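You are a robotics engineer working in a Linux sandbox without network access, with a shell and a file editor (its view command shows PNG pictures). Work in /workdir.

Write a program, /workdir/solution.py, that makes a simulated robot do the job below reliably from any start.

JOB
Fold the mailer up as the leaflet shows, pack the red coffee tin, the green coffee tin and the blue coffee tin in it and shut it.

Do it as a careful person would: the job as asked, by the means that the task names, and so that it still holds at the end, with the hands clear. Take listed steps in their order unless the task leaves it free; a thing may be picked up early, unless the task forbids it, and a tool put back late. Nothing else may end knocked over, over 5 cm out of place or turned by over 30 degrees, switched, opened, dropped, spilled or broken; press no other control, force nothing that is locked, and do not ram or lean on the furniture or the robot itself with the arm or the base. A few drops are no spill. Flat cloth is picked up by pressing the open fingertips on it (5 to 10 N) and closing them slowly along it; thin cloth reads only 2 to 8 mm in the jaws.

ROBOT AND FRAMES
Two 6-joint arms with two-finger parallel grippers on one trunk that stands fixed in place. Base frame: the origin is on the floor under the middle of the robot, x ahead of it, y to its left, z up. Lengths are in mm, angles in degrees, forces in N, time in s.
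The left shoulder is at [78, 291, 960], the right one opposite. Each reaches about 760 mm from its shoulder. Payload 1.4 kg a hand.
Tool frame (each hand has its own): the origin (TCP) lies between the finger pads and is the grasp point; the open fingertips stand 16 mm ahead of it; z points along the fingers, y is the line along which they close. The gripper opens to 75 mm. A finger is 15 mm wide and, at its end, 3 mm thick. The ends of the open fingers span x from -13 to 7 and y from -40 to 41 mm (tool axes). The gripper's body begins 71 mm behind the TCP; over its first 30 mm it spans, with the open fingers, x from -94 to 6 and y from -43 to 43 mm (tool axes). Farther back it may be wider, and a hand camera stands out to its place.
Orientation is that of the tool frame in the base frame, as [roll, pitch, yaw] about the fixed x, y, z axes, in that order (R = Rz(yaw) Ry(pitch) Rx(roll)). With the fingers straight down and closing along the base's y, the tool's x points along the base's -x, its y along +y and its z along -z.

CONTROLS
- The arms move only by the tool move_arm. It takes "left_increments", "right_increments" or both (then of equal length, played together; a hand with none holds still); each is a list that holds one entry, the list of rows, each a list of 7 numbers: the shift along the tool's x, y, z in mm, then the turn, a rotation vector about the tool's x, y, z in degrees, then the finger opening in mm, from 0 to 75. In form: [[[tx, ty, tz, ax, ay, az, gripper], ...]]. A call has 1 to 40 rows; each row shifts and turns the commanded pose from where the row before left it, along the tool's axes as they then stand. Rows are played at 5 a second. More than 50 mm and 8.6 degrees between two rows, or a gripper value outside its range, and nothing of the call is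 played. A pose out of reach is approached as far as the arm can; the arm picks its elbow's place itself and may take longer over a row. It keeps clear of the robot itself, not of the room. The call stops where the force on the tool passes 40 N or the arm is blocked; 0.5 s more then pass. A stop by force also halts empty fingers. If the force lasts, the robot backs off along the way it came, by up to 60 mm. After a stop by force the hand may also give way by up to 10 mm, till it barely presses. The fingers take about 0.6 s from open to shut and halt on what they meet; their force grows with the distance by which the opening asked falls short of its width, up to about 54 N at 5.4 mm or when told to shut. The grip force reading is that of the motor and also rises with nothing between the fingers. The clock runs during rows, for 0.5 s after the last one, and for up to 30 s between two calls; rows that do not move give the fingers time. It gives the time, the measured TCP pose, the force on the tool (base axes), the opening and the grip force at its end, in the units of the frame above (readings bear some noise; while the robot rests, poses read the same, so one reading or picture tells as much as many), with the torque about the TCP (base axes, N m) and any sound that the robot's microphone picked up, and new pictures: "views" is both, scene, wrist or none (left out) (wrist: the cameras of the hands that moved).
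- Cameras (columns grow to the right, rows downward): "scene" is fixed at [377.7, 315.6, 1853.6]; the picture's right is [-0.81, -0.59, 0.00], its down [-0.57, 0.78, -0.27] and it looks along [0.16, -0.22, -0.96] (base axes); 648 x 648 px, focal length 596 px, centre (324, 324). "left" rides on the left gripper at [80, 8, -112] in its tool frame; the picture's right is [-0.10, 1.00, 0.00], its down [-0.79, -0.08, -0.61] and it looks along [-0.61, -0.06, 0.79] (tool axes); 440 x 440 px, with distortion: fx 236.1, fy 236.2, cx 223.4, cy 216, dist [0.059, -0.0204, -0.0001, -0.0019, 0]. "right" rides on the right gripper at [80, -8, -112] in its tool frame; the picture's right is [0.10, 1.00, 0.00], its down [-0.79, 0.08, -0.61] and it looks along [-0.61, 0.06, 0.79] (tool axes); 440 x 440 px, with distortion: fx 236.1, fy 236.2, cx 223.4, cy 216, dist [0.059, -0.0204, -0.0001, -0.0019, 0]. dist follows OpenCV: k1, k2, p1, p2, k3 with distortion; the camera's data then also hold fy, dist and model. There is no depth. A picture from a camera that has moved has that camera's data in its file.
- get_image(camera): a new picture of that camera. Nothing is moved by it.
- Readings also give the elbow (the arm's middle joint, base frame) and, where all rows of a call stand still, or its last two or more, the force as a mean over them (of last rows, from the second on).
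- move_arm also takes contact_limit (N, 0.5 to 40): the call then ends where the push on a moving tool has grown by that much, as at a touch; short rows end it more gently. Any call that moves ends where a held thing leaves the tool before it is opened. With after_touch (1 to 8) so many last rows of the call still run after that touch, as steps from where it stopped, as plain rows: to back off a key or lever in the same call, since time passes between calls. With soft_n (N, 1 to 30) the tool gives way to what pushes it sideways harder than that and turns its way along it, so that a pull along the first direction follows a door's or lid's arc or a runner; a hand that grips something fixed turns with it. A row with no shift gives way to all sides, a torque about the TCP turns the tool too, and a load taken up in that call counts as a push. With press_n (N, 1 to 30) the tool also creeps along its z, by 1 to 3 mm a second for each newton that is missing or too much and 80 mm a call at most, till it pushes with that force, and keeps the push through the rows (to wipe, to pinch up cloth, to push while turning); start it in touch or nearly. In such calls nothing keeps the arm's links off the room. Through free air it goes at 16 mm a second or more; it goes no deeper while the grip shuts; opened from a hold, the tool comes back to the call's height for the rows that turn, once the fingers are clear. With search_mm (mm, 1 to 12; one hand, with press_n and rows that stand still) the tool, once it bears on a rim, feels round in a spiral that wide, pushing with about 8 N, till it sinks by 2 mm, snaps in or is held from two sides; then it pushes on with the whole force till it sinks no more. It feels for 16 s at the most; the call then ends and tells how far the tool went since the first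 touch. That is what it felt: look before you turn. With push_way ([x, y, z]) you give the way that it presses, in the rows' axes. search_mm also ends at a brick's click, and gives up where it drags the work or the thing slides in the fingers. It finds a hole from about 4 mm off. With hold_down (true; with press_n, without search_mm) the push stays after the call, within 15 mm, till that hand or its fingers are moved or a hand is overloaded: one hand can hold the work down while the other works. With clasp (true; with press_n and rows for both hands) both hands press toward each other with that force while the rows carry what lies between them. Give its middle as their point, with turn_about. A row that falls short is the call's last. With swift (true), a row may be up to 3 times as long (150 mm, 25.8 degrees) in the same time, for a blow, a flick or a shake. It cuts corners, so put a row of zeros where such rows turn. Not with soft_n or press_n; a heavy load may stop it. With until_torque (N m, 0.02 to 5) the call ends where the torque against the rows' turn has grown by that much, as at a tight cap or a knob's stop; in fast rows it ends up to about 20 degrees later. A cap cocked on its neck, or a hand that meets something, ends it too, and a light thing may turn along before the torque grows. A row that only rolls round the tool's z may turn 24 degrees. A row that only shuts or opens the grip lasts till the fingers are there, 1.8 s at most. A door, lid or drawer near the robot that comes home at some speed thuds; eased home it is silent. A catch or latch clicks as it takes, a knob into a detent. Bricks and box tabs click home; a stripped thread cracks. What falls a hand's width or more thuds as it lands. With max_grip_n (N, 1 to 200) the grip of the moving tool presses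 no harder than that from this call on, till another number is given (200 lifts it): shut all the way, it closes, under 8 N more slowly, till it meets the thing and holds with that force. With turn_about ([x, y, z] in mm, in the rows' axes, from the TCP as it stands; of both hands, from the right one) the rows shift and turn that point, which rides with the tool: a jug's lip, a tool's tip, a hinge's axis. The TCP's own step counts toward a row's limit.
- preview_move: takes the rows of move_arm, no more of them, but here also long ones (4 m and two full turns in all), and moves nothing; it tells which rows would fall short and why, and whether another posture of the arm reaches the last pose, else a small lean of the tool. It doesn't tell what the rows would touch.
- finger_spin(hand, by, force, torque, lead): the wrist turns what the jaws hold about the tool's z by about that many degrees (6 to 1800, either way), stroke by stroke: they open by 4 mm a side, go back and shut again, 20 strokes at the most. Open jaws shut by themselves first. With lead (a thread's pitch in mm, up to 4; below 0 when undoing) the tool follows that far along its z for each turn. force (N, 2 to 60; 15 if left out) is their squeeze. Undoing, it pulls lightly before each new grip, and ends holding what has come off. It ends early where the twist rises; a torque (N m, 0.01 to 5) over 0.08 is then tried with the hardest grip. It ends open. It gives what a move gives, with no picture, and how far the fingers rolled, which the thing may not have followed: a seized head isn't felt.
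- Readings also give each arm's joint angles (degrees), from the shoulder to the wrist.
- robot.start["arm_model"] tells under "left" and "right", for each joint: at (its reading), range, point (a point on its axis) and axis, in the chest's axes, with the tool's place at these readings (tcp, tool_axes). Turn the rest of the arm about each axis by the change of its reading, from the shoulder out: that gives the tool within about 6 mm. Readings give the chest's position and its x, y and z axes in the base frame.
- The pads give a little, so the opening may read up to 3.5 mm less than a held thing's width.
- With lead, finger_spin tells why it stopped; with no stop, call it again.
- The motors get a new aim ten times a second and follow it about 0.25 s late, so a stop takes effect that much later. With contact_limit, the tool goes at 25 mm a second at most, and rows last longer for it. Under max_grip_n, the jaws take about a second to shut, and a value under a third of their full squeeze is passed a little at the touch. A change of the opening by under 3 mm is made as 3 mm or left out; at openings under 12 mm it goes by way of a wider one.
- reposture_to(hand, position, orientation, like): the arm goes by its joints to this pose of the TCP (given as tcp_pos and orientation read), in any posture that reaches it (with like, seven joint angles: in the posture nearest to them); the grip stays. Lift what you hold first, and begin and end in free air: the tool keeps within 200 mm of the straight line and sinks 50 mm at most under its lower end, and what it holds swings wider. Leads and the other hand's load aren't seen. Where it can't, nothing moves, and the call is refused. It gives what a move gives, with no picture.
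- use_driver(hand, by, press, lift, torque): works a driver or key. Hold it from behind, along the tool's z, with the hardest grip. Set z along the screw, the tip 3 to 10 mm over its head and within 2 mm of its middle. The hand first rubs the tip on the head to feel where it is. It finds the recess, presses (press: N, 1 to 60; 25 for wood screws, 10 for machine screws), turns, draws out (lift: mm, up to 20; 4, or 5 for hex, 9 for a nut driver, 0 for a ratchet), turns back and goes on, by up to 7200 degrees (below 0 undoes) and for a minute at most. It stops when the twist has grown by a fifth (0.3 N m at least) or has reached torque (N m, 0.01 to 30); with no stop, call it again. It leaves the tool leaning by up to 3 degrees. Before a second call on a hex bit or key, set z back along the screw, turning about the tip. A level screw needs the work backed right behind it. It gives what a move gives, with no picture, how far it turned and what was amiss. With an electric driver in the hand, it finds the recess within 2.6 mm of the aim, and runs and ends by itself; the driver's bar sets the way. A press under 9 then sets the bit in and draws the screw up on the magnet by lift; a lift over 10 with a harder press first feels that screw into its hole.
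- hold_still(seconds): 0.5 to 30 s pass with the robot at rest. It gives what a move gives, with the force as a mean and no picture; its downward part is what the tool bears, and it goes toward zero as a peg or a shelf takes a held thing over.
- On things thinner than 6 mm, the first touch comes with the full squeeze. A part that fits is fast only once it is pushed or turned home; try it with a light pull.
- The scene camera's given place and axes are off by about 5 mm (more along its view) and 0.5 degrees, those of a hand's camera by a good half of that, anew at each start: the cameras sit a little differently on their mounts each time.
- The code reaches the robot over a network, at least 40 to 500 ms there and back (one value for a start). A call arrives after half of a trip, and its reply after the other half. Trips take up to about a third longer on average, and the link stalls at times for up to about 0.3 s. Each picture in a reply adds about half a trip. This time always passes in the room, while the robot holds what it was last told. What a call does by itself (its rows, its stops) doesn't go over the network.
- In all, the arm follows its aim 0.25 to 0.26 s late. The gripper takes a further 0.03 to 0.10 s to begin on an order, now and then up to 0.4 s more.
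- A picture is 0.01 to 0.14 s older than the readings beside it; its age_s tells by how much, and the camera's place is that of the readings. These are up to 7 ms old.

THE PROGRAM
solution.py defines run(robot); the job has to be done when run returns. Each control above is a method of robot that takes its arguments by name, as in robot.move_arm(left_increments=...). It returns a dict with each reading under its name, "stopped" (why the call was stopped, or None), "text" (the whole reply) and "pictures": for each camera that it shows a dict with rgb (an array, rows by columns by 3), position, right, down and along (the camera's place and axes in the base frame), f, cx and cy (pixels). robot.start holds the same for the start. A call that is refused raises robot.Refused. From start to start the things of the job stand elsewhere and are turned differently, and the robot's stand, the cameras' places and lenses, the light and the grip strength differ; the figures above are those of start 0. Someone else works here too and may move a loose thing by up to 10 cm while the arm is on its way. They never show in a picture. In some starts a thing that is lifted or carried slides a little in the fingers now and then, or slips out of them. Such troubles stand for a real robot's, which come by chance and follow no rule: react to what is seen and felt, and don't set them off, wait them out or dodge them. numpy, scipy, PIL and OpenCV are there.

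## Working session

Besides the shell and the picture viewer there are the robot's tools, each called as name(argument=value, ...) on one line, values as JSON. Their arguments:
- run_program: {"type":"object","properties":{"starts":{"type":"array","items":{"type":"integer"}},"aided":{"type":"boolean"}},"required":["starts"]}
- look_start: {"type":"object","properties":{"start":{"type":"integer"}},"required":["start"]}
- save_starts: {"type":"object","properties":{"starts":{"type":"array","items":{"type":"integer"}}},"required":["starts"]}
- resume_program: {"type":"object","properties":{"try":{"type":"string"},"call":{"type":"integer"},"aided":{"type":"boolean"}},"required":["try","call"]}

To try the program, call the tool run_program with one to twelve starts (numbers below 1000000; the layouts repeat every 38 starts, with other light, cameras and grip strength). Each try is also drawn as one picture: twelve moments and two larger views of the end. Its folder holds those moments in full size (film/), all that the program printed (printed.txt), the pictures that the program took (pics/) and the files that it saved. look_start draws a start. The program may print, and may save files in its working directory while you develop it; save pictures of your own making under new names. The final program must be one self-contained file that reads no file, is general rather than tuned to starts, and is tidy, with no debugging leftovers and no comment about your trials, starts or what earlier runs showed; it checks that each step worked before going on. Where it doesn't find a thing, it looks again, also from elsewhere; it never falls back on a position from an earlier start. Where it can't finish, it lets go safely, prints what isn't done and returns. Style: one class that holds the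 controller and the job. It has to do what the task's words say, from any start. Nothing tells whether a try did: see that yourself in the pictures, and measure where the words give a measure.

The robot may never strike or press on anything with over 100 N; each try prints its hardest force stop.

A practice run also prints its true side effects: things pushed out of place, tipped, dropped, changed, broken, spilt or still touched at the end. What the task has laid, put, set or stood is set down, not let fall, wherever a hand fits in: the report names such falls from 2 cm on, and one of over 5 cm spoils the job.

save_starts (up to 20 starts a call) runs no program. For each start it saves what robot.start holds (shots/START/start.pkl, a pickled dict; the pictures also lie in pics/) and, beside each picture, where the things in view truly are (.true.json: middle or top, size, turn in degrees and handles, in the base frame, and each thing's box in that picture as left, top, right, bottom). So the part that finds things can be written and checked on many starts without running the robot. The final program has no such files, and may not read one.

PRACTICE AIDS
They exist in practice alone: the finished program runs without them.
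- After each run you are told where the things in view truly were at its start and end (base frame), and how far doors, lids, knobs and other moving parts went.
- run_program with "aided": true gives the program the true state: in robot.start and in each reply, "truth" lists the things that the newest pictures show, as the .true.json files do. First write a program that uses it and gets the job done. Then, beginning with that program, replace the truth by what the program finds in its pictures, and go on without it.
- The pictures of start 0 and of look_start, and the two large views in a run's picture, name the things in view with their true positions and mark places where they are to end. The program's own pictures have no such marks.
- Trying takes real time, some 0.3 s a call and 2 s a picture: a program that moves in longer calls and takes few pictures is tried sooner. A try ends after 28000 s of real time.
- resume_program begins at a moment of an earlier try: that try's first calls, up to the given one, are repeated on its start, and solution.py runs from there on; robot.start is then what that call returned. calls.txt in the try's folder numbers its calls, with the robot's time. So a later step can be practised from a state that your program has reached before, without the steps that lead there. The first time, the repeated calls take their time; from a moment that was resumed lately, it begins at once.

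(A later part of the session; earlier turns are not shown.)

```bash
cd /workdir && cat p/c_things.py p/d_arms.py p/e_control.py
```

```text
# ---------------------------------------------------------------- seeing the other things

TIN_RADIUS, TIN_HEIGHT, BOARD_HEIGHT = 27.5, 37., 10.
COLOURS = ('red', 'green', 'blue')
WORKTOP = np.arange(180, 800, 1.5), np.arange(-560, 420, 1.5)   # where tins are looked for


def tin_distance(top, points):
    return np.hypot(np.maximum(norm(points[..., :2] - top[:2], axis=-1) - TIN_RADIUS, 0),
                    np.maximum(points[..., 2] - top[2], 0))


def top_view(picture, camera, xs, ys, z):
    """The log colours that the picture shows on a level plane; 0 outside it."""
    rgb = cv2.GaussianBlur(picture['rgb'].astype(np.float32), (0, 0), .7) + 4
    plane = np.stack(np.broadcast_arrays(xs[:, None], ys, TABLE + z), -1)
    return sample(np.log(rgb), project(picture, camera, plane))


def paint_of(view):
    """How much each spot of a view looks like the red, the green and the blue paint."""
    r, g, b = np.moveaxis(view, -1, 0)
    signs = np.array([np.minimum((r - g) - 1.3 * (g - b) - .1, r - b), np.minimum(g - r, g - b) - .03, b - r - .2])
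    return np.clip(8 * signs + .5, 0, 1) * (view.max(2) > 3)


def find_lids(picture, camera, xs, ys, z, count):
    """The likeliest tins with their lids at height z, each as (score, place, colour)."""
    cell = xs[1] - xs[0]
    ticks = np.arange(-int(36 / cell), int(36 / cell) + 1) * cell
    radius, bearing = np.hypot(ticks, ticks[:, None]), np.arctan2(ticks, ticks[:, None])
    top, foot = (top_view(picture, camera, xs, ys, level) for level in (z, z - TIN_HEIGHT))
    glare = np.log(np.median(picture['rgb'][..., 0]) + 4.)

    def painted(view):
        r, g, b = np.moveaxis(view, -1, 0)
        pale = np.maximum((r - g) - 1.3 * (g - b) - .1, np.minimum(b - glare, b - r + .3))
        return np.maximum(paint_of(view).max(0), np.clip(8 * pale + .5, 0, 1) * (view.max(2) > 3))

    def mean(layer, weights):
        return cv2.filter2D(layer.astype(np.float32), -1, (weights / weights.sum()).astype(np.float32))

    dx, dy = (ndimage.gaussian_filter(top.min(2), 1.2 / cell, order=o) / cell for o in ((1, 0), (0, 1)))
    ring = np.exp(-.5 * ((radius - TIN_RADIUS + 2) / 2) ** 2)
    rim = [mean(np.minimum(10 * abs(dx * np.cos(a) + dy * np.sin(a)), 1), ring * (np.cos(bearing - a) > cos(15)))
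           for a in np.arange(12) * np.pi / 6]
    rim = np.sort(rim, 0)[:10].mean(0)
    score = (.6 * mean(painted(top), radius < 23) + .2 * mean(painted(foot), radius < 23)
             - .7 * mean(painted(top), abs(radius - 33) < 2) + .6 * rim)
    grid, eye = np.stack(np.broadcast_arrays(xs[:, None], ys), -1), camera[:3, 3]
    lids = []
    for _ in range(count):
        near = norm(grid - grid.reshape(-1, 2)[score.argmax()], axis=-1)
        place = grid.reshape(-1, 2)[np.where(near < 5, rim + .5 * score, -9).argmax()]
        colour = np.median(top[near < 22], 0)
        lids.append((score.max(), place, colour - colour.mean()))
        for depth in (0, TIN_HEIGHT):
            shown = place + (eye[:2] - place) * depth / (eye[2] - TABLE - z + depth)
            score[norm(grid - shown, axis=-1) < (50 if depth == 0 else 25)] = -9
    return lids


def rim_shine(picture, camera, top):
    """How plainly the bright rim of a level lid shows all round this point."""
    ring = np.array([(cos(a), sin(a), 0) for a in range(0, 360, 10)])[:, None] * np.arange(21, 32.1, .5)[:, None]
    pale = np.log(picture['rgb'].min(2) + np.float32(4))
    shine = []
    for dx, dy in np.ndindex(5, 5):
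        v = sample(pale, project(picture, camera, top + ring + [dx - 2, dy - 2, 0]))[..., 0]
        ridge = ndimage.maximum_filter1d(v[:, 6:-6] - (v[:, :-12] + v[:, 12:]) / 2, 3)
        shine.append(np.percentile(ridge, 20, axis=0).max())
    return max(shine)


def draw_tin(eye, middle, lid, plane, ticks):
    """Where a tin shows paint that faces up, bare metal, and upright faces, on a level plane round a point."""
    ring = np.array([(cos(a), sin(a), 0) for a in range(0, 360, 15)]) @ axes(lid, X + Z).T
    half, front = TIN_HEIGHT / 2, np.sign(dot(eye - middle, lid))
    parts = ([(3, -half, half), (1, half)] if lid[2] else
             [(1, -half, 10), (2, 10, half)][::int(front)] + [(3, front * half)] * bool(abs(dot(eye - middle, lid)) > half))
    canvas = np.zeros((len(ticks), len(ticks)), np.uint8)
    for kind, *ends in parts:
        points = np.concatenate([middle + end * lid + TIN_RADIUS * ring for end in ends])
        points = eye + (points - eye) * (eye[2] - plane[2]) / (eye[2] - points[:, 2:]) - plane
        cv2.fillConvexPoly(canvas, cv2.convexHull(np.round(points[:, 1::-1] - ticks[0]).astype(np.int32)), kind)
    return (canvas[..., None] == [1, 2, 3]).astype(np.float32)


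def fit_tin(picture, camera, place, level, colour):
    """The tin near this place, on its side or upright: score, its top, and the way to its lid."""
    near, ticks = np.r_[place, TABLE + level + TIN_RADIUS], np.arange(-115, 115.1)
    view = top_view(picture, camera, near[0] + ticks, near[1] + ticks, level + TIN_RADIUS)
    paint, tint, light = paint_of(view)[COLOURS.index(colour)], abs(view[..., 0] - view[..., 2]), view.mean(2)
    metal = np.clip(2.5 - 3 * tint / (np.median(tint) + .01), 0, 1) * (1 - paint)
    dark = np.clip(3 * (np.median(light) - light) - .6, 0, 1)
    layers = np.dstack([2 * paint - 1, 1.5 * metal - paint - .2, np.maximum(paint, dark) - .3])
    layers = (layers * (light > 0)[..., None]).astype(np.float32)
    fits = []
    for lid in [Z] + [np.array([cos(a), sin(a), 0]) for a in range(0, 360, 6)]:
        half = TIN_HEIGHT / 2 if lid[2] else TIN_RADIUS
        middle = near + (half - TIN_RADIUS) * Z
        drawn = draw_tin(camera[:3, 3], middle, lid, near, ticks[30:-30])
        match = cv2.matchTemplate(layers, drawn, cv2.TM_CCORR)
        off = np.array(np.unravel_index(match.argmax(), match.shape)) - 30
        fits.append((match.max(), match.max() / max(drawn.sum(), 1), middle + [*off, half], lid))
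    return max(fits, key=lambda fit: fit[0])[1:]


def find_fallen(picture, camera, colour):
    """The top of the tin that best fits a small patch of its colour, as if it rested on the board, or None."""
    xs, ys = WORKTOP
    paint = paint_of(top_view(picture, camera, xs, ys, BOARD_HEIGHT + TIN_RADIUS))[COLOURS.index(colour)]
    blob = ndimage.gaussian_filter(paint, 8) - ndimage.gaussian_filter(paint, 20)
    peaks = (blob == ndimage.maximum_filter(blob, 35)) & (blob > .25) & (ndimage.gaussian_filter(paint, 40) < .22)
    fits = [fit_tin(picture, camera, [xs[i], ys[j]], BOARD_HEIGHT, colour) for i, j in np.argwhere(peaks)]
    return max([(.35, None)] + fits, key=lambda fit: fit[0])[1]


def find_leaflet(picture, camera):
    """The outline of the white stand behind the mailer, as it shows on the table, or None."""
    xs, ys = np.arange(300, 1000, 4.), np.arange(-400, 700, 4.)
    view = top_view(picture, camera, xs, ys, 0)
    tint, light = view[..., 0] - view[..., 2], view.mean(2)
    table = (xs[:, None] < 650) & (light > 0)
    white = (tint < .4 * np.median(tint[table])) & (light > np.median(light[table]) - .3) & (xs[:, None] > 600)
    white = ndimage.binary_closing(ndimage.binary_opening(white, iterations=2), iterations=2)
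    labels, count = ndimage.label(white)
    if not count:
        return None
    i, j = np.nonzero(labels == 1 + np.bincount(labels[white] - 1).argmax())
    hull = cv2.convexHull(np.column_stack([xs[i], ys[j]]).astype(np.float32))[:, 0]
    corners = cv2.approxPolyDP(hull, 4, True)[:, 0].astype(float)
    return corners if len(corners) > 2 else None


def find_fingertip(picture, guess):
    """The middle of the last bit of the dark finger whose end lies near this pixel, or None."""
    x0, y0 = int(guess[0]) - 22, int(guess[1]) - 20
    grey = picture['rgb'][y0:y0 + 46, x0:x0 + 45].astype(np.float32).sum(2)
    dark, bright = np.percentile(grey[-8:], 10), np.median(grey[:8])
    square = np.ones((3, 3))
    labels, _ = ndimage.label(ndimage.binary_opening(grey < dark + .4 * (bright - dark), square), square)
    foot = labels[-2][labels[-2] > 0]
    if bright < 2 * dark + 30 or not len(foot):
        return None
    finger = labels == np.bincount(foot).argmax()
    top = finger.any(1).argmax()
    near = ndimage.binary_dilation(finger, square, 2)
    around, core = ndimage.binary_dilation(near, square, 2) & ~near, ndimage.binary_erosion(finger, square)
    around[top + 8:], core[top + 10:] = False, False
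    if not 4 <= top <= 34 or not core.any():
        return None
    dark, bright = np.median(grey[core]), np.median(grey[around])
    cover = np.clip((bright - grey) / max(bright - dark, 1), 0, 1) * near
    rows = np.arange(47)
    depth = np.interp(45 * (picture['f'] / 236) ** 2, np.r_[0, np.cumsum(cover.sum(1))] + rows * 1e-6, rows)
    return np.array([x0, y0]) + ndimage.center_of_mass(np.clip(depth - rows[:-1], 0, 1)[:, None] * cover)[::-1]


# ---------------------------------------------------------------- the arms

TIP = np.array([2.5, 0, 14])                           # the end of the shut fingers, tool frame
STIFFNESS = np.array([300, 380, 220, 13, 13.5, 10.])   # of the joints, N m / rad
FLEX = .13                                             # give that the joints' readings miss
UPPER_ARM, FOREARM, ELBOW_BEND = 264., 252.2, 13.77
BULK = np.array([[86, 0, -120, 32], [-44, 0, -166, 40], [-4, 43, -53, 38], [-4, -43, -53, 38], [-78, 48, -60, 34],
                 [-78, -48, -60, 34], [0, 33, 5, 28], [0, -33, 5, 28.]])   # balls round a hand
RAISE = np.array([0, -1, 1 / 3, 0, 0, 0])              # the joints' motion that lifts a hand
NOTHING = np.zeros((0, 3))
Way = namedtuple('Way', 'pose grip force at', defaults=(None, None, None, TIP))


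def shoulder(hand):
    return np.array([60., -300. * SIDE[hand], 960.])


def bearings(azimuth):
    zero = np.zeros_like(azimuth)
    return np.stack([cos(azimuth), sin(azimuth), zero], -1), np.stack([-sin(azimuth), cos(azimuth), zero], -1)


def solve_arm(hand, T):
    """The joint angles for tool poses in the base frame, and how far the arm is stretched."""
    x, z = T[..., :3, 0], T[..., :3, 2]
    wrist = T[..., :3, 3] - 166.5 * z - 44 * x - shoulder(hand)
    azimuth = angle_of(wrist[..., 1], wrist[..., 0])
    radial, across = bearings(azimuth)
    pitch = angle_of(dot(z, radial), z[..., 2]) % 360
    link = radial * sin(pitch)[..., None] + Z * cos(pitch)[..., None]
    r, h = dot(wrist - 73.9 * link, radial) - 20, (wrist - 73.9 * link)[..., 2]
    stretch = np.hypot(r, h)
    elbow = np.degrees(np.arccos(np.clip(
        (stretch ** 2 - UPPER_ARM ** 2 - FOREARM ** 2) / (2 * UPPER_ARM * FOREARM), -1, 1)))
    q2 = angle_of(r, h) - angle_of(FOREARM * sin(elbow), UPPER_ARM + FOREARM * cos(elbow))
    q3 = elbow + ELBOW_BEND
    q5 = np.degrees(np.arcsin(np.clip(dot(z, across), -1, 1)))
    x0 = np.cross(across, link)
    return np.stack([azimuth, q2, q3, pitch - q2 - q3, q5, angle_of(dot(x, np.cross(z, x0)), dot(x, x0))], -1), stretch


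def joints(hand, T):
    return solve_arm(hand, T)[0]


def arm_chain(hand, q):
    """The points from shoulder to wrist, and the tool's pose, for joint angles."""
    _, q2, q3, q4, q5, q6 = np.moveaxis(q[..., None], -2, 0)
    radial, across = bearings(q[..., 0])
    upper, fore, link = (radial * sin(a) + Z * cos(a) for a in (q2, q2 + q3 - ELBOW_BEND, q2 + q3 + q4))
    chain = np.cumsum([shoulder(hand) + 20 * radial, UPPER_ARM * upper, FOREARM * fore, 73.9 * link], 0)
    z, x0 = link * cos(q5) + across * sin(q5), np.cross(across, link)
    x = x0 * cos(q6) + np.cross(z, x0) * sin(q6)
    T = np.tile(np.eye(4), (*z.shape[:-1], 1, 1))
    T[..., :3, :] = np.stack([x, np.cross(z, x), z, chain[-1] + 166.5 * z + 44 * x], -1)
    return chain, T


def tool_at(hand, q):
    return arm_chain(hand, q)[1]


def reach_margin(hand, T, offsets):
    """About how many mm tool poses keep from the arm's limits and from the robot's trunk."""
    q, stretch = solve_arm(hand, T)
    T = tool_at(hand, q - offsets)
    balls = T[..., :3, :3] @ BULK[:, :3].T + T[..., :3, 3:]
    trunk = np.hypot(np.maximum(balls[..., 0, :] - 150, 0), np.maximum(balls[..., 2, :] - 850, 0)) - BULK[:, 3]
    wrist = T[..., :3, 3] - 166.5 * T[..., :3, 2] - 44 * T[..., :3, 0]
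    chest = np.hypot(np.maximum(wrist[..., 0] - 60, 0), np.maximum(abs(wrist[..., 1]) - 200, 0)) - 115
    spare = 3 * ([118, 175, 88, 88, 118] - abs(q - offsets)[..., 1:])
    return np.min([trunk.min(-1), chest, spare.min(-1), UPPER_ARM + FOREARM - stretch], 0)


def joint_lead(hand, q, force, at):
    """How far the soft joints must be led for the tool point to push with this force."""
    J = np.array([carry(tool_at(hand, q + d), at) - carry(tool_at(hand, q), at) for d in np.eye(6) * .01])
    return np.degrees(J / 1000 / np.radians(.01) @ force / STIFFNESS) * (1 + FLEX)


def digging(hand, T, way):
    """How much harder the fingertip presses down for each newton that holds it back along this way."""
    q = joints(hand, T)
    along, up = (carry(tool_at(hand, q + joint_lead(hand, q, f, TIP)), TIP)[2] - carry(T, TIP)[2] for f in (way, Z))
    return along / up


@cache
def hand_points(hand, grip):
    """Points on the fingers, the gripper's body, the camera and the wrist, tool frame."""
    points = []
    for z in np.arange(14, -72, -7.):
        back = np.interp(-z, [-16, 0, 24, 39, 48, 50], [-3, -20, -40, -60, -85, -94])
        thick = np.interp(14 - z, [0, 20, 40, 65, 85], [2.75, 6, 11, 21, 24])
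        for x in np.linspace(back, 7, max(2, int((7 - back) / 14))):
            y = min(grip / 2 + (thick if x > -45 else min(thick, 10)), max(43, grip / 2 + 3))
            points += [(x, y, z), (x, -y, z)]
    points += [(x, y, z) for x in np.linspace(-94, 6, 6) for y in (-43, 0, 43) for z in (-71, -101)]
    points += [(85 + x, y - 8 * SIDE[hand], z - 122) for x in (-17, 17) for y in (-15, 15) for z in (-17, 17)]
    points += [(x, 0, -118) for x in range(0, 70, 15)]
    points += [(33 * cos(a) - 44, 33 * sin(a), z) for a in range(0, 360, 45) for z in (-125, -165, -195)]
    return np.array(points)


def arm_points(hand, T):
    """Points on the wrist motor, which juts out sideways, and under the forearm, base frame."""
    q = joints(hand, T)
    (_, elbow, bend, wrist), across = arm_chain(hand, q)[0], bearings(q[0])[1]
    out = unit(np.cross(T[:3, 2], across))
    ring = np.arange(0, 360, 45)[:, None]
    motor = [wrist + out * length + 28 * (across * cos(ring) + np.cross(out, across) * sin(ring)) for length in (50, 78)]
    under = unit(np.cross(across, bend - elbow))
    return np.concatenate(motor + [p + 42 * (across * cos(ring) + under * sin(ring)) for p in np.linspace(elbow, bend, 6)])


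def tip_at(p, R, at=TIP):
    """The tool pose that puts a tool point at p."""
    return pose(np.asarray(p, float) - R @ at, R)


def across_jaws(hand, lean, yaw=0, ahead=0):
    """Leaning in from the hand's own side, camera toward the robot, jaws closing across the mailer."""
    s = SIDE[hand]
    return rot(X, ahead) @ rot(Z, -s * yaw) @ axes([-s * sin(lean), 0, -cos(lean)], -Y)
< truncated lines 285-308 >
...10, 'right wing': 10}   # less than this springs back
SHUT = {'lid': 90, 'tuck': 89}
STATIONS = np.array([(x, y, yaw) for x in range(330, 491, 10) for y in range(0, 301, 10)
                     for yaw in range(-110, -54, 5)], float)


class Packer:
    """Looks, does the first step that is still to be done, and looks again.

    Poses given to go and travel are in the mailer's frame. A step that goes wrong raises
    RuntimeError and is tried again; LookupError means that the job cannot go on.
    """

    def __init__(self, robot):
        self.robot, self.reply = robot, robot.start
        self.offsets = {h: np.zeros(6) for h in HANDS}      # true less read joint angles
        self.mounts = {h: np.eye(4) for h in HANDS}         # true against given camera poses
        self.command = {h: self.reading(h) for h in HANDS}  # what the robot was told
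        self.target = dict(self.command)                    # where the tool should truly be
        self.lead = {h: np.zeros(6) for h in HANDS}
        self.grip = {h: 75. for h in HANDS}
        self.refused = {h: [] for h in HANDS}               # poses past which an arm did not get
        self.held = NOTHING                                 # points on a carried tin, tool frame
        self.clicks = 0
        self.camera = camera_pose(robot.start['pictures']['scene'])
        self.picture = None
        self.place = on_table(400, 120, -90)
        self.fold = dict.fromkeys(NAMES[1:], 0.)
        self.doubt = {}                                     # about what the last step has left
        self.maybe = []                                     # what else it may have left
        self.done = set()                                   # what is done but hardly shows
        self.attempts, self.attempt = Counter(), 0
        self.tins, self.packed = {}, {}                     # loose: base frame; packed: mailer's frame
        self.board, self.leaflet = None, None
        self.nearest = 0.                                   # the mailer's least x for the table's edge
        self.rehearsal, self.stages = None, {}

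    # ------------------------------------------------------------ moving

    def reading(self, hand):
        R = Rotation.from_euler('xyz', self.reply[f'{hand}_orientation'], degrees=True).as_matrix()
        return pose(self.reply[f'{hand}_tcp_pos'], R)

    def true_joints(self, hand):
        q = joints(hand, self.reading(hand))
        return q + self.offsets[hand] - FLEX * (joints(hand, self.command[hand]) - q)

    def now(self, hand):
        if self.rehearsal is not None:
            return self.aim(hand)
        return inv(self.place) @ tool_at(hand, self.true_joints(hand))

    def aim(self, hand):
        return inv(self.place) @ self.target[hand]

    def reach(self, hand, T):
        refused = [norm((T - A) * [50, 50, 50, 1], axis=(-2, -1)) - 20 for A in self.refused[hand]]
        return np.min([reach_margin(hand, T, self.offsets[hand]), *refused], 0)

    def width(self, hand):
        return self.reply[f'{hand}_grip_width']

    def load(self, hand):
        """The force and the torque on the tool, in the mailer's axes."""
        force = self.reply.get(f'{hand}_mean force', self.reply[f'{hand}_contact_force'])
        return force @ self.place[:3, :3], self.reply[f'{hand}_torque'] @ self.place[:3, :3]

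    def check(self, fine, trouble):
        if not fine and self.rehearsal is None:
            raise RuntimeError(trouble)

    def settle(self, hand):
        """Takes the place where the tool is as the one it was told."""
        self.command[hand], self.lead[hand] = self.reading(hand), np.zeros(6)
        self.target[hand] = tool_at(hand, self.true_joints(hand))

    def rows_to(self, ways, step, turn, by_joints):
        """The rows, equally many for each hand, that lead on to these ways."""
        legs, count = {}, 1
        for hand, way in ways.items():
            start = self.target[hand]
            end = start if way.pose is None else self.place @ way.pose
            self.check(solve_arm(hand, end)[1] < UPPER_ARM + FOREARM + 10, 'too far off for the arm')
            lead = self.lead[hand] if way.pose is None else np.zeros(6)
            if way.force is not None:
                lead = joint_lead(hand, joints(hand, end), self.place[:3, :3] @ way.force, way.at)
            if way.grip is not None:
                self.grip[hand] = float(np.clip(way.grip, 0, 75))
            legs[hand] = start, end, lead

        def commands(hand, n):
            start, end, lead = legs[hand]
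            first, last, whole = joints(hand, start), joints(hand, end), twist(inv(start) @ end)
            return [self.command[hand]] + [
                tool_at(hand, (first + (last - first) * t if by_joints else joints(hand, start @ motion(whole * t)))
                        - self.offsets[hand] + self.lead[hand] + (lead - self.lead[hand]) * t)
                for t in np.arange(1, n + 1) / n]

        while True:
            chains = {hand: commands(hand, count) for hand in legs}
            rows = {hand: [twist(inv(a) @ b) for a, b in zip(c, c[1:])] for hand, c in chains.items()}
            longest = max(max(norm(r[:3]) / step, norm(r[3:]) / turn) for rs in rows.values() for r in rs)
            if longest < 1.15:
                break
            self.check(count < 200, 'no smooth way for the arm')
            count = int(np.ceil(count * longest))
        for hand, (_, end, lead) in legs.items():
            self.command[hand], self.target[hand], self.lead[hand] = chains[hand][-1], end, lead
        return {hand: [[*map(float, r), self.grip[hand]] for r in rs] for hand, rs in rows.items()}

    def go(self, plan, step=30, turn=7, rest=0, by_joints=False, holding=False, **options):
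        """Leads each hand of the plan through its ways (or plain poses), in rows of about step mm."""
        plan = {hand: [w if isinstance(w, Way) else Way(w) for w in ways] for hand, ways in plan.items()}
        if self.rehearsal is not None:
            for hand, ways in plan.items():
                for way in ways:
                    before = self.aim(hand)
                    self.grip[hand] = self.grip[hand] if way.grip is None else way.grip
                    self.target[hand] = self.target[hand] if way.pose is None else self.place @ way.pose
                    self.rehearsal.append((hand, self.aim(hand) if by_joints else before, self.aim(hand),
                                           self.grip[hand]))
            return
        rows, ends = {hand: [] for hand in plan}, []
        before = [dict(state) for state in (self.command, self.target, self.lead, self.grip)]
        for k in range(max(map(len, plan.values()))):
            try:
                leg = self.rows_to({h: ways[min(k, len(ways) - 1)] for h, ways in plan.items()}, step, turn, by_joints)
            except RuntimeError:
                self.command, self.target, self.lead, self.grip = before
                raise
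            for hand in plan:
                rows[hand] += leg[hand]
            ends.append(len(rows[hand]))
        for hand in plan:
            rows[hand] += [[0.] * 6 + [self.grip[hand]]] * rest
        views = options.pop('views', 'none')
        for first in range(0, ends[-1] + rest, 40):
            shown = {'views': views} if first + 40 >= ends[-1] + rest and views != 'none' else {}
            self.reply = self.robot.move_arm(
                **{f'{hand}_increments': [rows[hand][first:first + 40]] for hand in plan}, **options, **shown)
            self.clicks += str(self.reply.get('heard')).count('click')
            stopped = self.reply['stopped']
            if stopped or 'out of reach' in self.reply['text']:
                slipped = bool(stopped) and 'left the tool' in stopped
                for hand in HANDS if stopped and not slipped else plan:
                    self.settle(hand)
                    if re.search(f'{hand} hand out of reach(?!.*other arm)', self.reply['text']):
                        self.refused[hand].append(self.target[hand])
                self.check(slipped and not holding, stopped or 'out of reach')
                row = re.search(r'row (\d+)', stopped)
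                k = np.searchsorted(ends, first + int(row.group(1))) if row else 0
                self.go({hand: ways[min(k, len(ways) - 1):] for hand, ways in plan.items()},
                        step, turn, rest, by_joints, views=views, **options)
                return

    def keep_off(self, points, but=None):
        """How far each point (base frame) keeps from the loose tins, their board and the leaflet."""
        flat, height = points[..., :2], points[..., 2] - TABLE
        gaps = [tin_distance(top, points) for colour, top in self.tins.items() if colour != but]
        if self.board is not None:
            gaps.append(np.hypot(np.maximum(outside(self.board, flat), 0), np.maximum(height - BOARD_HEIGHT, 0)))
        if self.leaflet is not None:
            gaps.append(outside(self.leaflet, flat - height[..., None] * [.3, 0]))
        return np.min(gaps + [np.full(height.shape, 999.)], 0)

    def room(self, hand, T, grip=0, tips=0, place=None, but=None):
        """The least of a pose's reach margin and its hand's distance to things; tips mm are left out."""
        place = self.place if place is None else place
        points = hand_points(hand, grip)
        T = place @ T
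        points = np.r_[carry(T, points[points[:, 2] <= 14 - tips]), carry(T, self.held), arm_points(hand, T)]
        near = carry(inv(place), points)
        return min(self.reach(hand, T), self.keep_off(points, but).min(), near[:, 2].min(),
                   card_distance(self.fold, near),
                   *(tin_distance([*spot, TIN_HEIGHT + 3], near).min() for spot in self.packed.values()))

    def raised(self, hand, T, by):
        """The pose that the tool has after the arm is swung up at the shoulder."""
        return inv(self.place) @ tool_at(hand, joints(hand, self.place @ T) + by * RAISE)

    def route(self, hand, T, grip, wanted):
        """Poses that lead by the joints to T with room to spare, or with as much as there is."""
        if self.rehearsal is not None:
            return [T]
        ends = np.array([self.aim(hand), T])
        first, last = joints(hand, self.place @ ends)
        least = np.array([self.room(hand, A, grip) for A in ends]) - 3

        def pose_at(q):
            return inv(self.place) @ tool_at(hand, q)

        def spare(vias):
            """The least room beyond what is wanted, which is less near the two ends."""
            q = [first, *vias, last]
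            poses = [pose_at(a + (b - a) * t) for a, b in zip(q, q[1:])
                     for t in np.linspace(1, 0, 4 + int(abs(b - a).max() / 6), False)]
            return min(self.room(hand, A, grip) - min(wanted, *least + .1 * norm(ends[:, :3, 3] - A[:3, 3], axis=1))
                       for A in poses)

        rng, best = np.random.default_rng(0), (-np.inf, None)
        lifts = ((0, 0), (0, 12), (12, 0), (12, 12), (0, 26), (26, 0), (26, 26), (40, 40))
        for k in range(120):
            vias = ([first, last] + np.outer(lifts[k], RAISE) if k < len(lifts) else
                    best[1] + rng.normal(0, (4, 8, 14)[k % 3], (2, 6)) * (rng.random((2, 1)) < .7))
            best = max(best, (spare(vias), vias), key=lambda c: c[0])
            if best[0] >= (0 if k < len(lifts) - 1 else -4):
                break
        return [*map(pose_at, best[1]), T]

    def travel(self, plan, grip=0, wanted=25, **options):
        """Takes each hand of the plan through free air to its pose."""
        self.go({hand: [Way(A, grip) for A in self.route(hand, T, round(self.width(hand)) if grip is None else grip, wanted)]
                 for hand, T in plan.items()}, by_joints=True, **options)

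    def park(self, azimuths=PARKS[:1]):
        """Raises the hands to where the arms hide the least of the work from the scene camera."""
        eye = self.camera[:3, 3]
        work = np.array([*carry(self.place, mark_points(panel_frames(self.fold))[::4]), *self.tins.values()])
        if not self.tins:
            work = np.array([(x, y, TABLE) for x in range(250, 700, 60) for y in range(-400, 450, 60)])
        sight = unit(work - eye)

        def hidden(hand, q):
            chain, T = arm_chain(hand, q)
            chain = np.r_[chain, carry(T, [[-44, 0, -90], [0, 0, 0], [85, 0, -122]])]
            body = np.linspace(chain[:-1], chain[1:], 5).reshape(-1, 3) - eye
            return np.clip(85 - norm(np.cross(body[:, None], sight), axis=-1).min(0), 0, 40).sum()

        postures = {hand: min((np.array([-SIDE[hand] * a, 5, 90, 80, 0, 0.]) for a in azimuths if a > 0 or hand == 'left'),
                              key=partial(hidden, hand)) for hand in HANDS}
        try:
            for hands in (['right'], ['left']) if postures['left'][0] < 0 else (HANDS,):
                self.travel({hand: inv(self.place) @ tool_at(hand, postures[hand]) for hand in hands}, None, max_grip_n=200)
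        except RuntimeError as trouble:
            print(f'parking: {trouble}')
            self.let_go()
        for hand in HANDS[::-1]:
            self.reposture(hand, postures[hand])

    def reposture(self, hand, true):
        """Goes to these true joint angles by an absolute command, which ends the drift of the increments."""
        q, s = true - self.offsets[hand], SIDE[hand]
        T = tool_at(hand, q)
        try:
            self.reply = self.robot.reposture_to(
                hand=hand, position=T[:3, 3].tolist(),
                orientation=Rotation.from_matrix(T[:3, :3]).as_euler('xyz', degrees=True).tolist(),
                like=np.array([s * q[0], q[1], 0, q[2], q[3], 90 - s * q[4], s * q[5]]).tolist())
        except self.robot.Refused as trouble:
            print(f'parking: {trouble}')
        else:
            self.command[hand], self.target[hand], self.lead[hand] = T, tool_at(hand, true), np.zeros(6)

    def let_go(self):
        """Eases off, opens the fingers a little and backs both hands out of the work."""
        self.held = NOTHING
        waiting = list(HANDS)
        for hand in HANDS * 2:
            T = self.now(hand)
            gripping = self.width(hand) > self.grip[hand] + 1.5
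            grip = min(self.width(hand) + 20, 75) if gripping else self.grip[hand]
            if hand in waiting and (gripping or self.room(hand, T, grip) < 35):
                ways = [T @ shift(0, 0, -80), shift(0, 0, 80) @ T, shift(0, 0, 50) @ T @ shift(0, 0, -50),
                        self.raised(hand, T, 14)]
                out = max(ways, key=lambda A: min(self.room(hand, A, grip), 40) + A[2, 3] / 50)
                try:
                    self.go({hand: [Way(T, grip), T, T, out]}, step=15, by_joints=True, max_grip_n=200)
                    waiting.remove(hand)
                except RuntimeError as trouble:
                    print(f'backing the {hand} hand out: {trouble}')
```

```bash
cd /workdir && cat p/f_look.py; cat w/devtail.py
```

```text
    # ------------------------------------------------------------ looking

    def snap(self, camera='scene'):
        return with_layers(self.robot.get_image(camera=camera)['pictures'][camera])

    def hand_camera(self, hand, picture):
        """The true pose of the hand's camera for a picture taken at the last reading."""
        return (tool_at(hand, self.true_joints(hand)) @ inv(self.reading(hand))
                @ camera_pose(picture) @ self.mounts[hand])

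    def find_blank(self):
        """Finds the flat blank anywhere on the table, with the scene camera as it is given."""
        for azimuths in (PARKS, (70,), (20,)):
            self.park(azimuths)
            self.picture = self.snap()
            self.camera = camera_pose(self.picture)
            middle = on_table(400, 120, -90)
            self.place = middle @ search_place(self.picture, inv(middle) @ self.camera, {}, 300, range(-90, 91, 2), 3.)
            if self.fit_scene_camera() > 200:
                return
        raise LookupError('the mailer was not found')

    def fit_scene_camera(self):
        """Sets the scene camera by the flat blank, whose place is taken as known."""
        view = inv(self.place) @ self.camera
        view = inv(search_place(self.picture, view, {}, 40, range(-4, 5))) @ view
        view, _, agree = fit_camera(self.picture, view, (10, 10, 10, .5, .5, .5))
        self.camera = self.place @ view
        return agree

    def viewpoints(self, hand, count=12):
        """Tool poses, as unlike each other as can be, from which the hand's camera sees the blank."""
        rng, found = np.random.default_rng(0), []
        for _ in range(4000):
            R = axes([*rng.normal(0, .5, 2), -1], rng.normal(size=3))
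            sight = R @ unit([-.3, 0, .95])
            eye = [*rng.uniform(-70, 70, 2), 0] + 40 * Y - sight * rng.uniform(220, 360)
            T = pose(eye - R @ [80, 0, -112], R)
            if sight[2] < -.65 and 75 < T[2, 3] < 210 and self.reach(hand, self.place @ T) > 15:
                found.append(T)
        found = [T for T in found[:400] if self.keep_off(carry(self.place @ T, hand_points(hand, 75))).min() > 45
                 and carry(T, hand_points(hand, 75))[:, 2].min() > 60]
        q = np.array([joints(hand, self.place @ T) for T in found]) * [2, 1, 1, 1, 1, .6]
        chosen = [0]
        while len(chosen) < min(count, len(found)):
            chosen.append(norm(q[:, None] - q[chosen], axis=-1).min(1).argmax())
        return [found[i] for i in sorted(chosen, key=lambda i: q[i, 5])]

    def study_blank(self, hand):
        """Pictures of the blank from the hand, each with the joint angles and the camera's mount."""
        shots = []
        for T in self.viewpoints(hand):
            try:
                self.travel({hand: T}, 75, 45, rest=1, views='wrist')
            except RuntimeError as trouble:
                print(f'looking at the blank: {trouble}')
                self.park()
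                continue
            picture = with_layers(self.reply['pictures'][hand])
            shots.append((picture, self.true_joints(hand) - self.offsets[hand],
                          inv(self.reading(hand)) @ camera_pose(picture), self.width(hand)))
        return shots

    def fit_arms(self, shots):
        """Finds the joints' offsets, the cameras' mounts and the blank's place from such pictures."""
        spread = np.r_[20, 20, 3, [2, 2, 2, 2, 2, 4, 2, 2, 3, .3, .3, .3] * 2]
        x, fingers = np.zeros(27), []

        def parts(x, hand):
            own = x[3 + 12 * HANDS.index(hand):]
            return self.place @ pose([x[0], x[1], 0], rot(Z, x[2])), own[:6], motion(own[6:12])

        def predicted(x, hand, q, mount):
            place, offsets, error = parts(x, hand)
            return inv(place) @ tool_at(hand, q + offsets) @ mount @ error

        for hand in HANDS:
            tips = []
            for picture, _, mount, width in shots[hand]:
                ends = np.array([[5.3, s * (width / 2 + 1.8), 12.4] for s in (1, -1)])
                pixels = [find_fingertip(picture, p) for p in project(picture, mount, ends)]
                if all(p is not None for p in pixels):
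                    tips.append((picture, mount, ends, np.array(pixels)))
            fingers.append(tips)
        for rough in (True, False):
            seen = []
            for hand in HANDS:
                for picture, q, mount, _ in shots[hand]:
                    view = predicted(x, hand, q, mount)
                    if rough:
                        view = inv(search_place(picture, view, {}, 50, range(-9, 10))) @ view
                    view, covariance, agree = fit_camera(picture, view, (30, 30, 30, 8, 8, 8))
                    if agree > 100:
                        weight = np.linalg.cholesky(inv(2 * covariance + np.diag([.3] * 3 + [.01] * 3))).T
                        seen.append((hand, q, mount, view, weight))

            def misfits(x):
                views = [w @ twist(inv(predicted(x, hand, q, mount)) @ view) for hand, q, mount, view, w in seen]
                ends = [np.median([(pixels - project(picture, mount @ parts(x, hand)[2], ends)).ravel()
                                   for picture, mount, ends, pixels in tips], 0) / .4
                        for hand, tips in zip(HANDS, fingers) if tips]
                return np.concatenate(views + ends + [x / spread])

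            x = least_squares(misfits, x, x_scale=spread, loss='soft_l1', diff_step=None, max_nfev=25).x
        good = Counter(hand for hand, q, mount, view, _ in seen
                       if norm(carry(view @ inv(mount), TIP) - carry(predicted(x, hand, q, mount) @ inv(mount), TIP)) < 4)
        place = parts(x, 'left')[0]
        for hand in HANDS:
            _, offsets, self.mounts[hand] = parts(x, hand)
            self.target[hand] = tool_at(hand, joints(hand, self.target[hand]) + offsets - self.offsets[hand])
            self.offsets[hand] = offsets
        self.place = place
        return min(good[hand] for hand in HANDS)

    def calibrate(self):
        """Brings the arms and all three cameras into one frame, by looking at the flat blank."""
        for _ in range(4):
            self.find_blank()
            self.leaflet = find_leaflet(self.picture, self.camera)
            self.find_tins(self.picture, self.camera)
            before, shots = place_of(self.place), {}
            for hand in HANDS:
                self.park()
                shots[hand] = self.study_blank(hand)
            self.look()
            if norm((place_of(self.place) - before) * [1, 1, 4]) < 3 and self.fit_arms(shots) >= 5:
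                self.fit_scene_camera()
                self.leaflet = find_leaflet(self.picture, self.camera)
                self.nearest = self.place[0, 3] - 70
                return
        raise LookupError('the arms could not be calibrated')

    def find_tins(self, picture, camera):
        """Updates the tins that this picture shows, and finds their board while they stand in a row."""
        lids = [lid for lid in find_lids(picture, camera, *WORKTOP, BOARD_HEIGHT + TIN_HEIGHT, 3) if lid[0] > .9]
        if len(lids) == 3 and not self.locked():
            places = np.array([place for _, place, _ in lids])
            _, extent, (along, across) = np.linalg.svd(places - places.mean(0))
            if abs(extent[0] - 134) < 8 and extent[1] < 5 or self.board is None:
                self.board = np.array([places.mean(0) + a * along + b * across
                                       for a, b in ((145, 55), (145, -55), (-145, -55), (-145, 55))])
        named = []
        for _, place, (r, g, b) in sorted(lids, key=lambda lid: -np.ptp(lid[2])):
            likeness = {'red': r - g - .1, 'green': g - max(r, b) + .05, 'blue': b - g}
            colour = max((c for c in COLOURS if c not in named), key=likeness.get)
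            named.append(colour)
            self.note_tin(colour, np.r_[place, TABLE + BOARD_HEIGHT + TIN_HEIGHT], camera)

    def level_at(self, point):
        """The height over the table of what a tin rests on there."""
        if self.in_mailer(carry(inv(self.place), point)):
            return 2 * HALF_CARD
        return BOARD_HEIGHT * (self.board is not None and outside(self.board, point[:2]) < 0)

    def note_tin(self, colour, top, camera):
        """Notes a tin whose top was found as if it stood on the board.

        One that has fallen into the mailer counts as loose, so long as there is hope of setting it right.
        """
        top = top + (top - camera[:3, 3]) * (BOARD_HEIGHT - self.level_at(top)) / (camera[2, 3] - top[2])
        local = carry(inv(self.place), top)
        self.tins.pop(colour, None)
        placed = self.packed.pop(colour, None) is not None or self.attempts[f'pack the {colour} tin'] > 4
        if placed and self.in_mailer(local):
            self.packed[colour] = local[:2]
        else:
            self.tins[colour] = top

    def search_tins(self, colour):
        """Looks for a tin that has fallen over or is hidden, from above and then with the hands' cameras."""
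        def found(picture, camera):
            self.find_tins(picture, camera)
            if colour not in {**self.tins, **self.packed}:
                top = find_fallen(picture, camera, colour)
                if top is not None:
                    self.note_tin(colour, top, camera)
            self.check(colour not in self.packed, f'the {colour} tin is left as it fell into the mailer')
            return colour in self.tins

        if self.attempt not in (3, 5) and found(self.picture, self.camera):
            return
        for hand in HANDS[::-1]:
            for azimuth in (15, -15, -45):
                T = tool_at(hand, np.array([-SIDE[hand] * azimuth, 15, 75, 85, 0, 0.]))
                self.travel({hand: inv(self.place) @ T}, 75, rest=1, views='wrist')
                picture = self.reply['pictures'][hand]
                if found(picture, self.hand_camera(hand, picture)):
                    return self.park()
            self.park()
        raise LookupError(f'the {colour} tin was not found')

    def sight_tin(self, hand, colour):
        """Corrects a tin's place by the picture from the hand above it, and gives the way to its lid."""
        picture, top = self.reply['pictures'][hand], self.tins.pop(colour)
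        camera, level = self.hand_camera(hand, picture), self.level_at(top)
        (score, place, _), = find_lids(picture, camera, *top[:2, None] + np.arange(-62, 62.1), level + TIN_HEIGHT, 1)
        upright = np.r_[place, TABLE + level + TIN_HEIGHT]
        fit, seen, lid = fit_tin(picture, camera, top[:2], level, colour)
        facing = dot(lid, unit(camera[:3, 3] - seen)) > .5   # such a lid can look as round as a level one
        if lid[2] or fit < .45 or rim_shine(picture, camera, upright) > .14 and not facing:
            seen, lid = upright, Z
            self.check(score > .7 and norm(place - top[:2]) < 30, f'the {colour} tin is not where it was')
        self.tins[colour] = seen
        return lid @ self.place[:3, :3]

    def locked(self):
        return [hand for hand in HANDS if self.fold[f'{hand} inner'] > 85 and self.fold[f'{hand} wall'] > 84]

    def lid_lowered(self):
        return len(self.packed) == len(COLOURS) and self.fold['lid'] > 22

    def in_mailer(self, point):
        return len(self.locked()) == 2 and abs(point[0]) < 100 and abs(point[1]) < 66

    def expect(self, angles, doubt, others=()):
        """Notes what a step should leave of these creases, and the doubt about them and others."""
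        self.fold.update(angles)
        self.doubt.update(dict.fromkeys(angles, doubt), **dict(others))

    def usual_doubt(self):
        """The creases that may have been nudged since the last look."""
        doubt = {'lid': 4} if self.locked() else {}
        for wall in ('front', 'back'):
            if self.fold[wall] > 30 and not self.locked():
                doubt[wall] = 6
            for hand in HANDS:
                if self.fold[wall] > 30 and f'{hand} raised' not in self.done:
                    doubt[f'{hand} {wall} ear'] = 10
        return doubt

    def look(self):
        """Parks the arms and finds the mailer's place and creases, and the tins."""
        doubt = {name: d for name, d in {**self.usual_doubt(), **self.doubt}.items() if d}
        self.fold.update({name: 0. for name, least in SLIGHT.items() if self.fold[name] < least})
        fits = []
        for azimuths, reach in ((PARKS, 120), ((70,), 240), ((20,), 240)):
            self.park(azimuths)
            self.picture = self.snap()
            for other in [{}] + self.maybe:
                *fit, score = fit_mailer(self.picture, self.camera, self.place, {**self.fold, **other}, doubt, reach)
                fits.append((*fit, score - 4 * bool(other)))
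            place, fold, agree, _ = max(fits, key=lambda fit: fit[3])
            if agree > .5:
                break
            doubt = {name: max(d, 20) for name, d in doubt.items()}
        if agree < .4:
            raise LookupError('the mailer was lost from sight')
        self.place, self.fold, self.doubt, self.maybe = place, fold, {}, []
        for ear in EARS:
            if doubt.get(ear, 0) >= 40:   # just swung in; unless it shows plainly, it is swung in again
                contrast, angle = find_ear(self.picture, inv(place) @ self.camera, fold, ear)
                fold[ear] = angle if contrast > .27 * .8 ** self.attempts[ear] else -60
                self.attempts[ear] += 1
        if not self.lid_lowered():
            self.find_tins(self.picture, self.camera)
        if joints('left', self.target['left'])[0] < 0:
            self.park()

    def confirm(self):
        """Makes sure that the mailer still lies where it was last seen."""
        if self.rehearsal is None:
            picture, view = self.snap(), inv(self.place) @ self.camera
            moved = search_place(picture, view, self.fold, 110, range(-20, 21, 4))
            here, there = (evidence(picture, inv(T) @ view, self.fold, 3)[0] for T in (np.eye(4), moved))
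            self.check(there < here + 25 or norm(place_of(moved) * [1, 1, 2]) < 7, 'the mailer has been moved')

    # ------------------------------------------------------------ where the mailer lies for each step

    def rehearse(self):
        """Runs through the steps without moving, and notes each one's poses and the room it takes."""
        kept = {k: copy(getattr(self, k)) for k in ('place', 'tins', 'board', 'leaflet', 'target', 'grip',
                                                   'fold', 'doubt', 'maybe', 'done', 'rehearsal')}
        self.place, self.tins, self.board, self.leaflet = on_table(420, 150, -85), {}, None, None
        self.fold = dict.fromkeys(self.fold, 0.)
        for name, act, _ in self.steps():
            self.rehearsal, points = [], [mark_points(panel_frames(self.fold))]
            if act.func == self.pack:
                self.travel({'right': pose([*SPOTS[act.args[0]], 100], along_jaws('right', 20, 0, 10))}, 68)
            else:
                act()
            for hand, start, end, grip in self.rehearsal:
                whole = twist(inv(start) @ end)
                points += [carry(start @ motion(whole * t), hand_points(hand, round(grip)))
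                           for t in np.linspace(1, 0, 1 + int(norm(whole[:3]) / 12))]
            points = np.concatenate(points)
            points = points[np.argsort(points[:, 2])]
            points = points[np.unique(np.round(points[:, :2] / 10), axis=0, return_index=True)[1]]
            poses = {hand: np.array([r[2] for r in self.rehearsal if r[0] == hand]) for hand in HANDS}
            self.stages[name] = poses, points[points[:, 2] < 110]
        vars(self).update(kept)

    def stage_margins(self, name, places):
        """For each place of the mailer, the least margin of the arms and of the room in this step."""
        poses, points = self.stages[name]
        frames = np.array([on_table(*p) for p in places])
        margins = np.min([self.reach(hand, frames[:, None] @ T).min(1) for hand, T in poses.items() if len(T)], 0)
        margins = np.minimum(margins, places[:, 0] - self.nearest + 25)
        for i in np.nonzero(margins > -15)[0]:
            margins[i] = min(margins[i], self.keep_off(carry(frames[i], points)).min())
        return margins

    def choose_station(self, name):
        """Where to move the mailer for this step, or None if it lies well enough."""
        here, order = place_of(self.place), list(self.stages)
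        margin = self.stage_margins(name, here[None])[0]
        if margin >= 12:
            return None
        score = np.minimum(self.stage_margins(name, STATIONS), 28)
        if score.max() < margin + 7:
            return None
        near = np.nonzero(score > max(score.max() - 10, margin + 5))[0]
        value, last = score[near] - .02 * norm((STATIONS[near] - here) * [1, 1, 2], axis=1), score[near]
        for later in order[order.index(name) + 1:][:7]:
            last = np.minimum(last, self.stage_margins(later, STATIONS[near]))
            value += .3 * np.clip(last, 0, 24)
        outline = mark_points(panel_frames(self.fold))

        def gap(*places):
            return self.keep_off(np.array([carry(on_table(*p), outline) for p in places])).min()

        def length(a, b):
            return norm((b - a) * [1, 1, 4])

        def clear(a, b):
            return gap(*np.linspace(a, b, 1 + int(length(a, b) / 8))) >= min(12, gap(a) - 1, gap(b) - 1)

        stations = STATIONS[near[np.argsort(-value)]]
        for station in stations:
            if clear(here, station):
                return station
        vias = sorted(STATIONS[::7], key=lambda via: length(here, via) + length(via, stations[0]))
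        return next((via for via in vias if gap(via) > 25 and clear(here, via) and clear(via, stations[0])), None)


# ---------------------------------------------------------------- development only
import pickle, sys, time, traceback, builtins
np.set_printoptions(formatter={'float':lambda x:f'{x:.0f}' if abs(x)>=10 else f'{x:.1f}'},linewidth=250)
def long_name(n): return n[7:].replace('outer wall','wall').replace('wall top','top').replace('inner wall','inner').replace('front wall','front').replace('back wall','back').replace('tuck flap','tuck').replace('lid wing','wing')
def short(k): return {'front':'FW','back':'BW','lid':'L','tuck':'TF'}.get(k) or k[0].upper()+{'front ear':'FE','back ear':'BE','wall':'OW','top':'WT','inner':'IW','wing':'WG'}[k.split(' ',1)[1]]
class Proxy:
    def __init__(s,r): s.r=r; s.start=r.start; s.Refused=r.Refused; s.n=0; s.last=r.start
    def __getattr__(s,k):
        f=getattr(s.r,k)
        def call(**kw):
            s.last=f(**kw); s.n+=1; return s.last
        return call
class Quit(Exception): pass
class Dev(Packer):
    def __init__(s,robot):
        if RESUME and 'scene' not in (robot.start.get('pictures') or {}): robot.start['pictures']={'scene':dict(position=X,right=X,down=Y,along=Z)}
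        super().__init__(Proxy(robot)); s.f=open('log.txt','w'); s.true={}; s.shown={}; s.M=None; s.gauge=np.eye(4); s.states={}; s.name='cal'; s.skip=[]; s.looks=[]; s.depth=0; s.ttins=[]
        if RESUME:
            st=pickle.loads(RESUME); s.robot.n=st.pop('n'); s.__dict__.update(st); s.reply=dict(s.reply); s.resumed=True
        s.spent=sum(s.attempts.values())-len(s.attempts)
    def p(s,*a): print(*a,file=s.f,flush=True)
    def keep(s):
        st={k:v for k,v in s.__dict__.items() if k not in('robot','f','states','picture','stages','looks','reply','depth','resumed','sights')}
        st['reply']={k:v for k,v in s.reply.items() if k not in('pictures','arm_model','truth')}; st['n']=s.robot.n
        s.states[s.robot.n]=pickle.dumps(st); pickle.dump(s.states,open('states.pkl','wb'))
    def truth(s):
        o=[]
        for t in s.robot.last.get('truth') or []:
            if t['name']=='mailer':
                s.M=on_table(*t['centre'][:2],t['yaw']); d=place_of(inv(s.place)@s.gauge@s.M); o.append(f'@{d[0]:.0f},{d[1]:.0f},{d[2]:.0f}'+(f",tilt{t['tilt']}" if t['tilt'] else ''))
            elif 'now' in t and t['name'].startswith('mailer'):
                k=long_name(t['name']); s.true[k]=t['now']
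                if abs(t['now']-s.shown.get(k,0))>1.5: o.append(f"{short(k)}={t['now']:.0f}"); s.shown[k]=t['now']
        if s.robot.last.get('truth'): s.ttins=[t for t in s.robot.last['truth'] if t['name']=='coffee tin']
        return ' '.join(sorted(o))
    def go(s,plan,*a,**kw):
        if s.rehearsal is not None: return super().go(plan,*a,**kw)
        fr=sys._getframe(1); tag=fr.f_code.co_name; quiet=tag in('travel','unpin')
        if tag in WATCH and 'views' not in kw: kw['views']='scene'
        err=None; c=s.clicks; aims={}
        try: super().go(plan,*a,**kw)
        except RuntimeError as e: err=e
        if err or not quiet or s.reply['stopped']:
            for h,ways in plan.items():
                at=ways[-1].at if isinstance(ways[-1],Way) else TIP; T,A=s.now(h),s.aim(h)
                s.p(f' {s.robot.n} {tag}:{fr.f_lineno-fr.f_code.co_firstlineno}',h[0],carry(T,at),'e',carry(T,at)-carry(A,at),'F',s.load(h)[0],f'w{s.width(h):.0f}',s.reply.get('heard') or '','|',s.truth())
        if err: s.p('  !!',[l[:260] for l in s.reply['text'].split('\n') if 'reach' in l or 'stop' in l]); raise err
    def fit_arms(s,shots):
        if SHOTS: pickle.dump(({h:[({k:v for k,v in p.items() if k!='layers'},*r) for p,*r in shots[h]] for h in HANDS},s.place,s.camera,{k:v for k,v in s.picture.items() if k!='layers'}),open('shots.pkl','wb'))
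        t=time.process_time(); before=s.place; n=super().fit_arms(shots)
        s.p('# arms good',n,'L',s.offsets['left'],'R',s.offsets['right'],'mounts',twist(s.mounts['left']),twist(s.mounts['right']),'place',place_of(inv(before)@s.place),f'cpu {time.process_time()-t:.0f}')
        if s.M is not None: s.gauge=s.place@inv(s.M); s.p('# gauge',place_of(inv(s.M)@s.place))
        return n
    def calibrate(s):
        if not getattr(s,'resumed',0): super().calibrate(); s.p('# tins',s.tins,'leaflet',s.leaflet is not None); s.keep()
    def look(s):
        global fit_mailer
        plain=fit_mailer; seen=[]; was=dict(s.fold); asked=set(s.doubt); before=s.place; t=time.process_time()
        def spy(*a):
            r=plain(*a); seen.append(r); s.looks.append((s.robot.n,{k:v for k,v in a[0].items() if k!='layers'},a[1:],s.robot.last.get('truth'),s.gauge)); return r
        fit_mailer=spy
        try: super().look()
        finally:
            fit_mailer=plain; tr=s.truth()
            if SHOTS: pickle.dump(s.looks,open('looks.pkl','wb'))
            errs=[k for k in s.fold if abs(s.fold[k]-was[k])>.5 or k in asked]
            wrong=[f'{short(k)}:{s.fold[k]:.0f}/{s.true[k]:.0f}' for k in s.true if abs(s.fold[k]-s.true[k])>5]
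            s.p(f'# {s.robot.n} look t={s.reply["time_s"]:.0f}',place_of(s.place),'moved',place_of(inv(before)@s.place),'agree',' '.join(f'{r[2]:.2f}/{r[3]:.0f}' for r in seen[:8]),*([f'{short(k)}={s.fold[k]:.0f}' for k in errs] if not s.true else []),'|',tr,'WRONG' if wrong else '',*wrong,f'cpu {time.process_time()-t:.0f}')
        if s.name.startswith('pack'): s.p('#   tins',s.tins,s.packed,[(carry(inv(s.place)@s.gauge,t['centre']),t['tilt']) for t in s.ttins])
        s.keep()
    def confirm(s):
        try: super().confirm()
        finally:
            if s.rehearsal is None:
                tr=s.truth()
                if tr and not tr.startswith(('@0,0','@-0,0','@0,-0','@-0,-0')): s.p('  confirm',tr)
    def sight_tin(s,h,c):
        s.truth(); was=s.tins[c]; p=s.reply['pictures'][h]; cam=s.hand_camera(h,p)
        s.sights=getattr(s,'sights',[])+[(s.robot.n,p,cam,was,s.level_at(was),c,s.ttins,s.gauge)]; pickle.dump(s.sights,open('sights.pkl','wb'))
        lid=super().sight_tin(h,c); t=min(s.ttins,key=lambda t:norm(carry(s.gauge,t['centre'])-s.tins[c]),default=None)
        s.p('  tin seen',s.tins[c],'off',s.tins[c]-was,'lid',s.place[:3,:3]@lid,*(('true',carry(s.gauge,t['centre'])-s.tins[c],t['tilt']) if t else ())); return lid
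    def plan_righting(s,h,c,lid):
        take,put=super().plan_righting(h,c,lid); s.p(f'  righting leans {np.degrees(np.arcsin(-take[2,0])):.0f} {np.degrees(np.arcsin(-put[2,0])):.0f}',take[:3,3],put[:3,3],f'room {s.room(h,take,75,12,but=c):.0f} {s.room(h,put,68,12,but=c):.0f}'); return take,put
    def plan_carry(s,c):
        h,take,put=super().plan_carry(c); s.p(f'  plan {h} lean {np.degrees(np.arccos(-take[2,2])):.0f}',take[:3,3],put[:3,3],f'room {s.room(h,take,75,12,but=c):.0f} {s.room(h,put,68,12,but=c):.0f}'); return h,take,put
    def choose_station(s,name):
        st=super().choose_station(name)
        if st is not None: s.p('  station',st)
        return st
    def check(s,fine,trouble):
        if not fine and s.rehearsal is None: s.p('  !! check:',trouble)
        super().check(fine,trouble)
    def see_to(s,name,act):
        if UNTIL and UNTIL in name or sum(s.attempts.values())-len(s.attempts)-s.spent>=RETRIES: raise Quit
        s.name=name; s.p('==',name); super().see_to(name,act)
def run(robot):
    global print
    d=Dev(robot); say=builtins.print
    def print(*a,**k):
        if 'file' in k: say(*a,**k)
        elif str(a[0]).startswith(('The mailer is','Stopped','Trace')): say(str(a[0])[:90],file=d.f,flush=True); say(str(a[0])[:90])
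    try: d.work()
    except Quit: pass
    except Exception: d.p(traceback.format_exc()); print(traceback.format_exc()[-600:])
    d.p('# end',d.robot.n,d.name)
```

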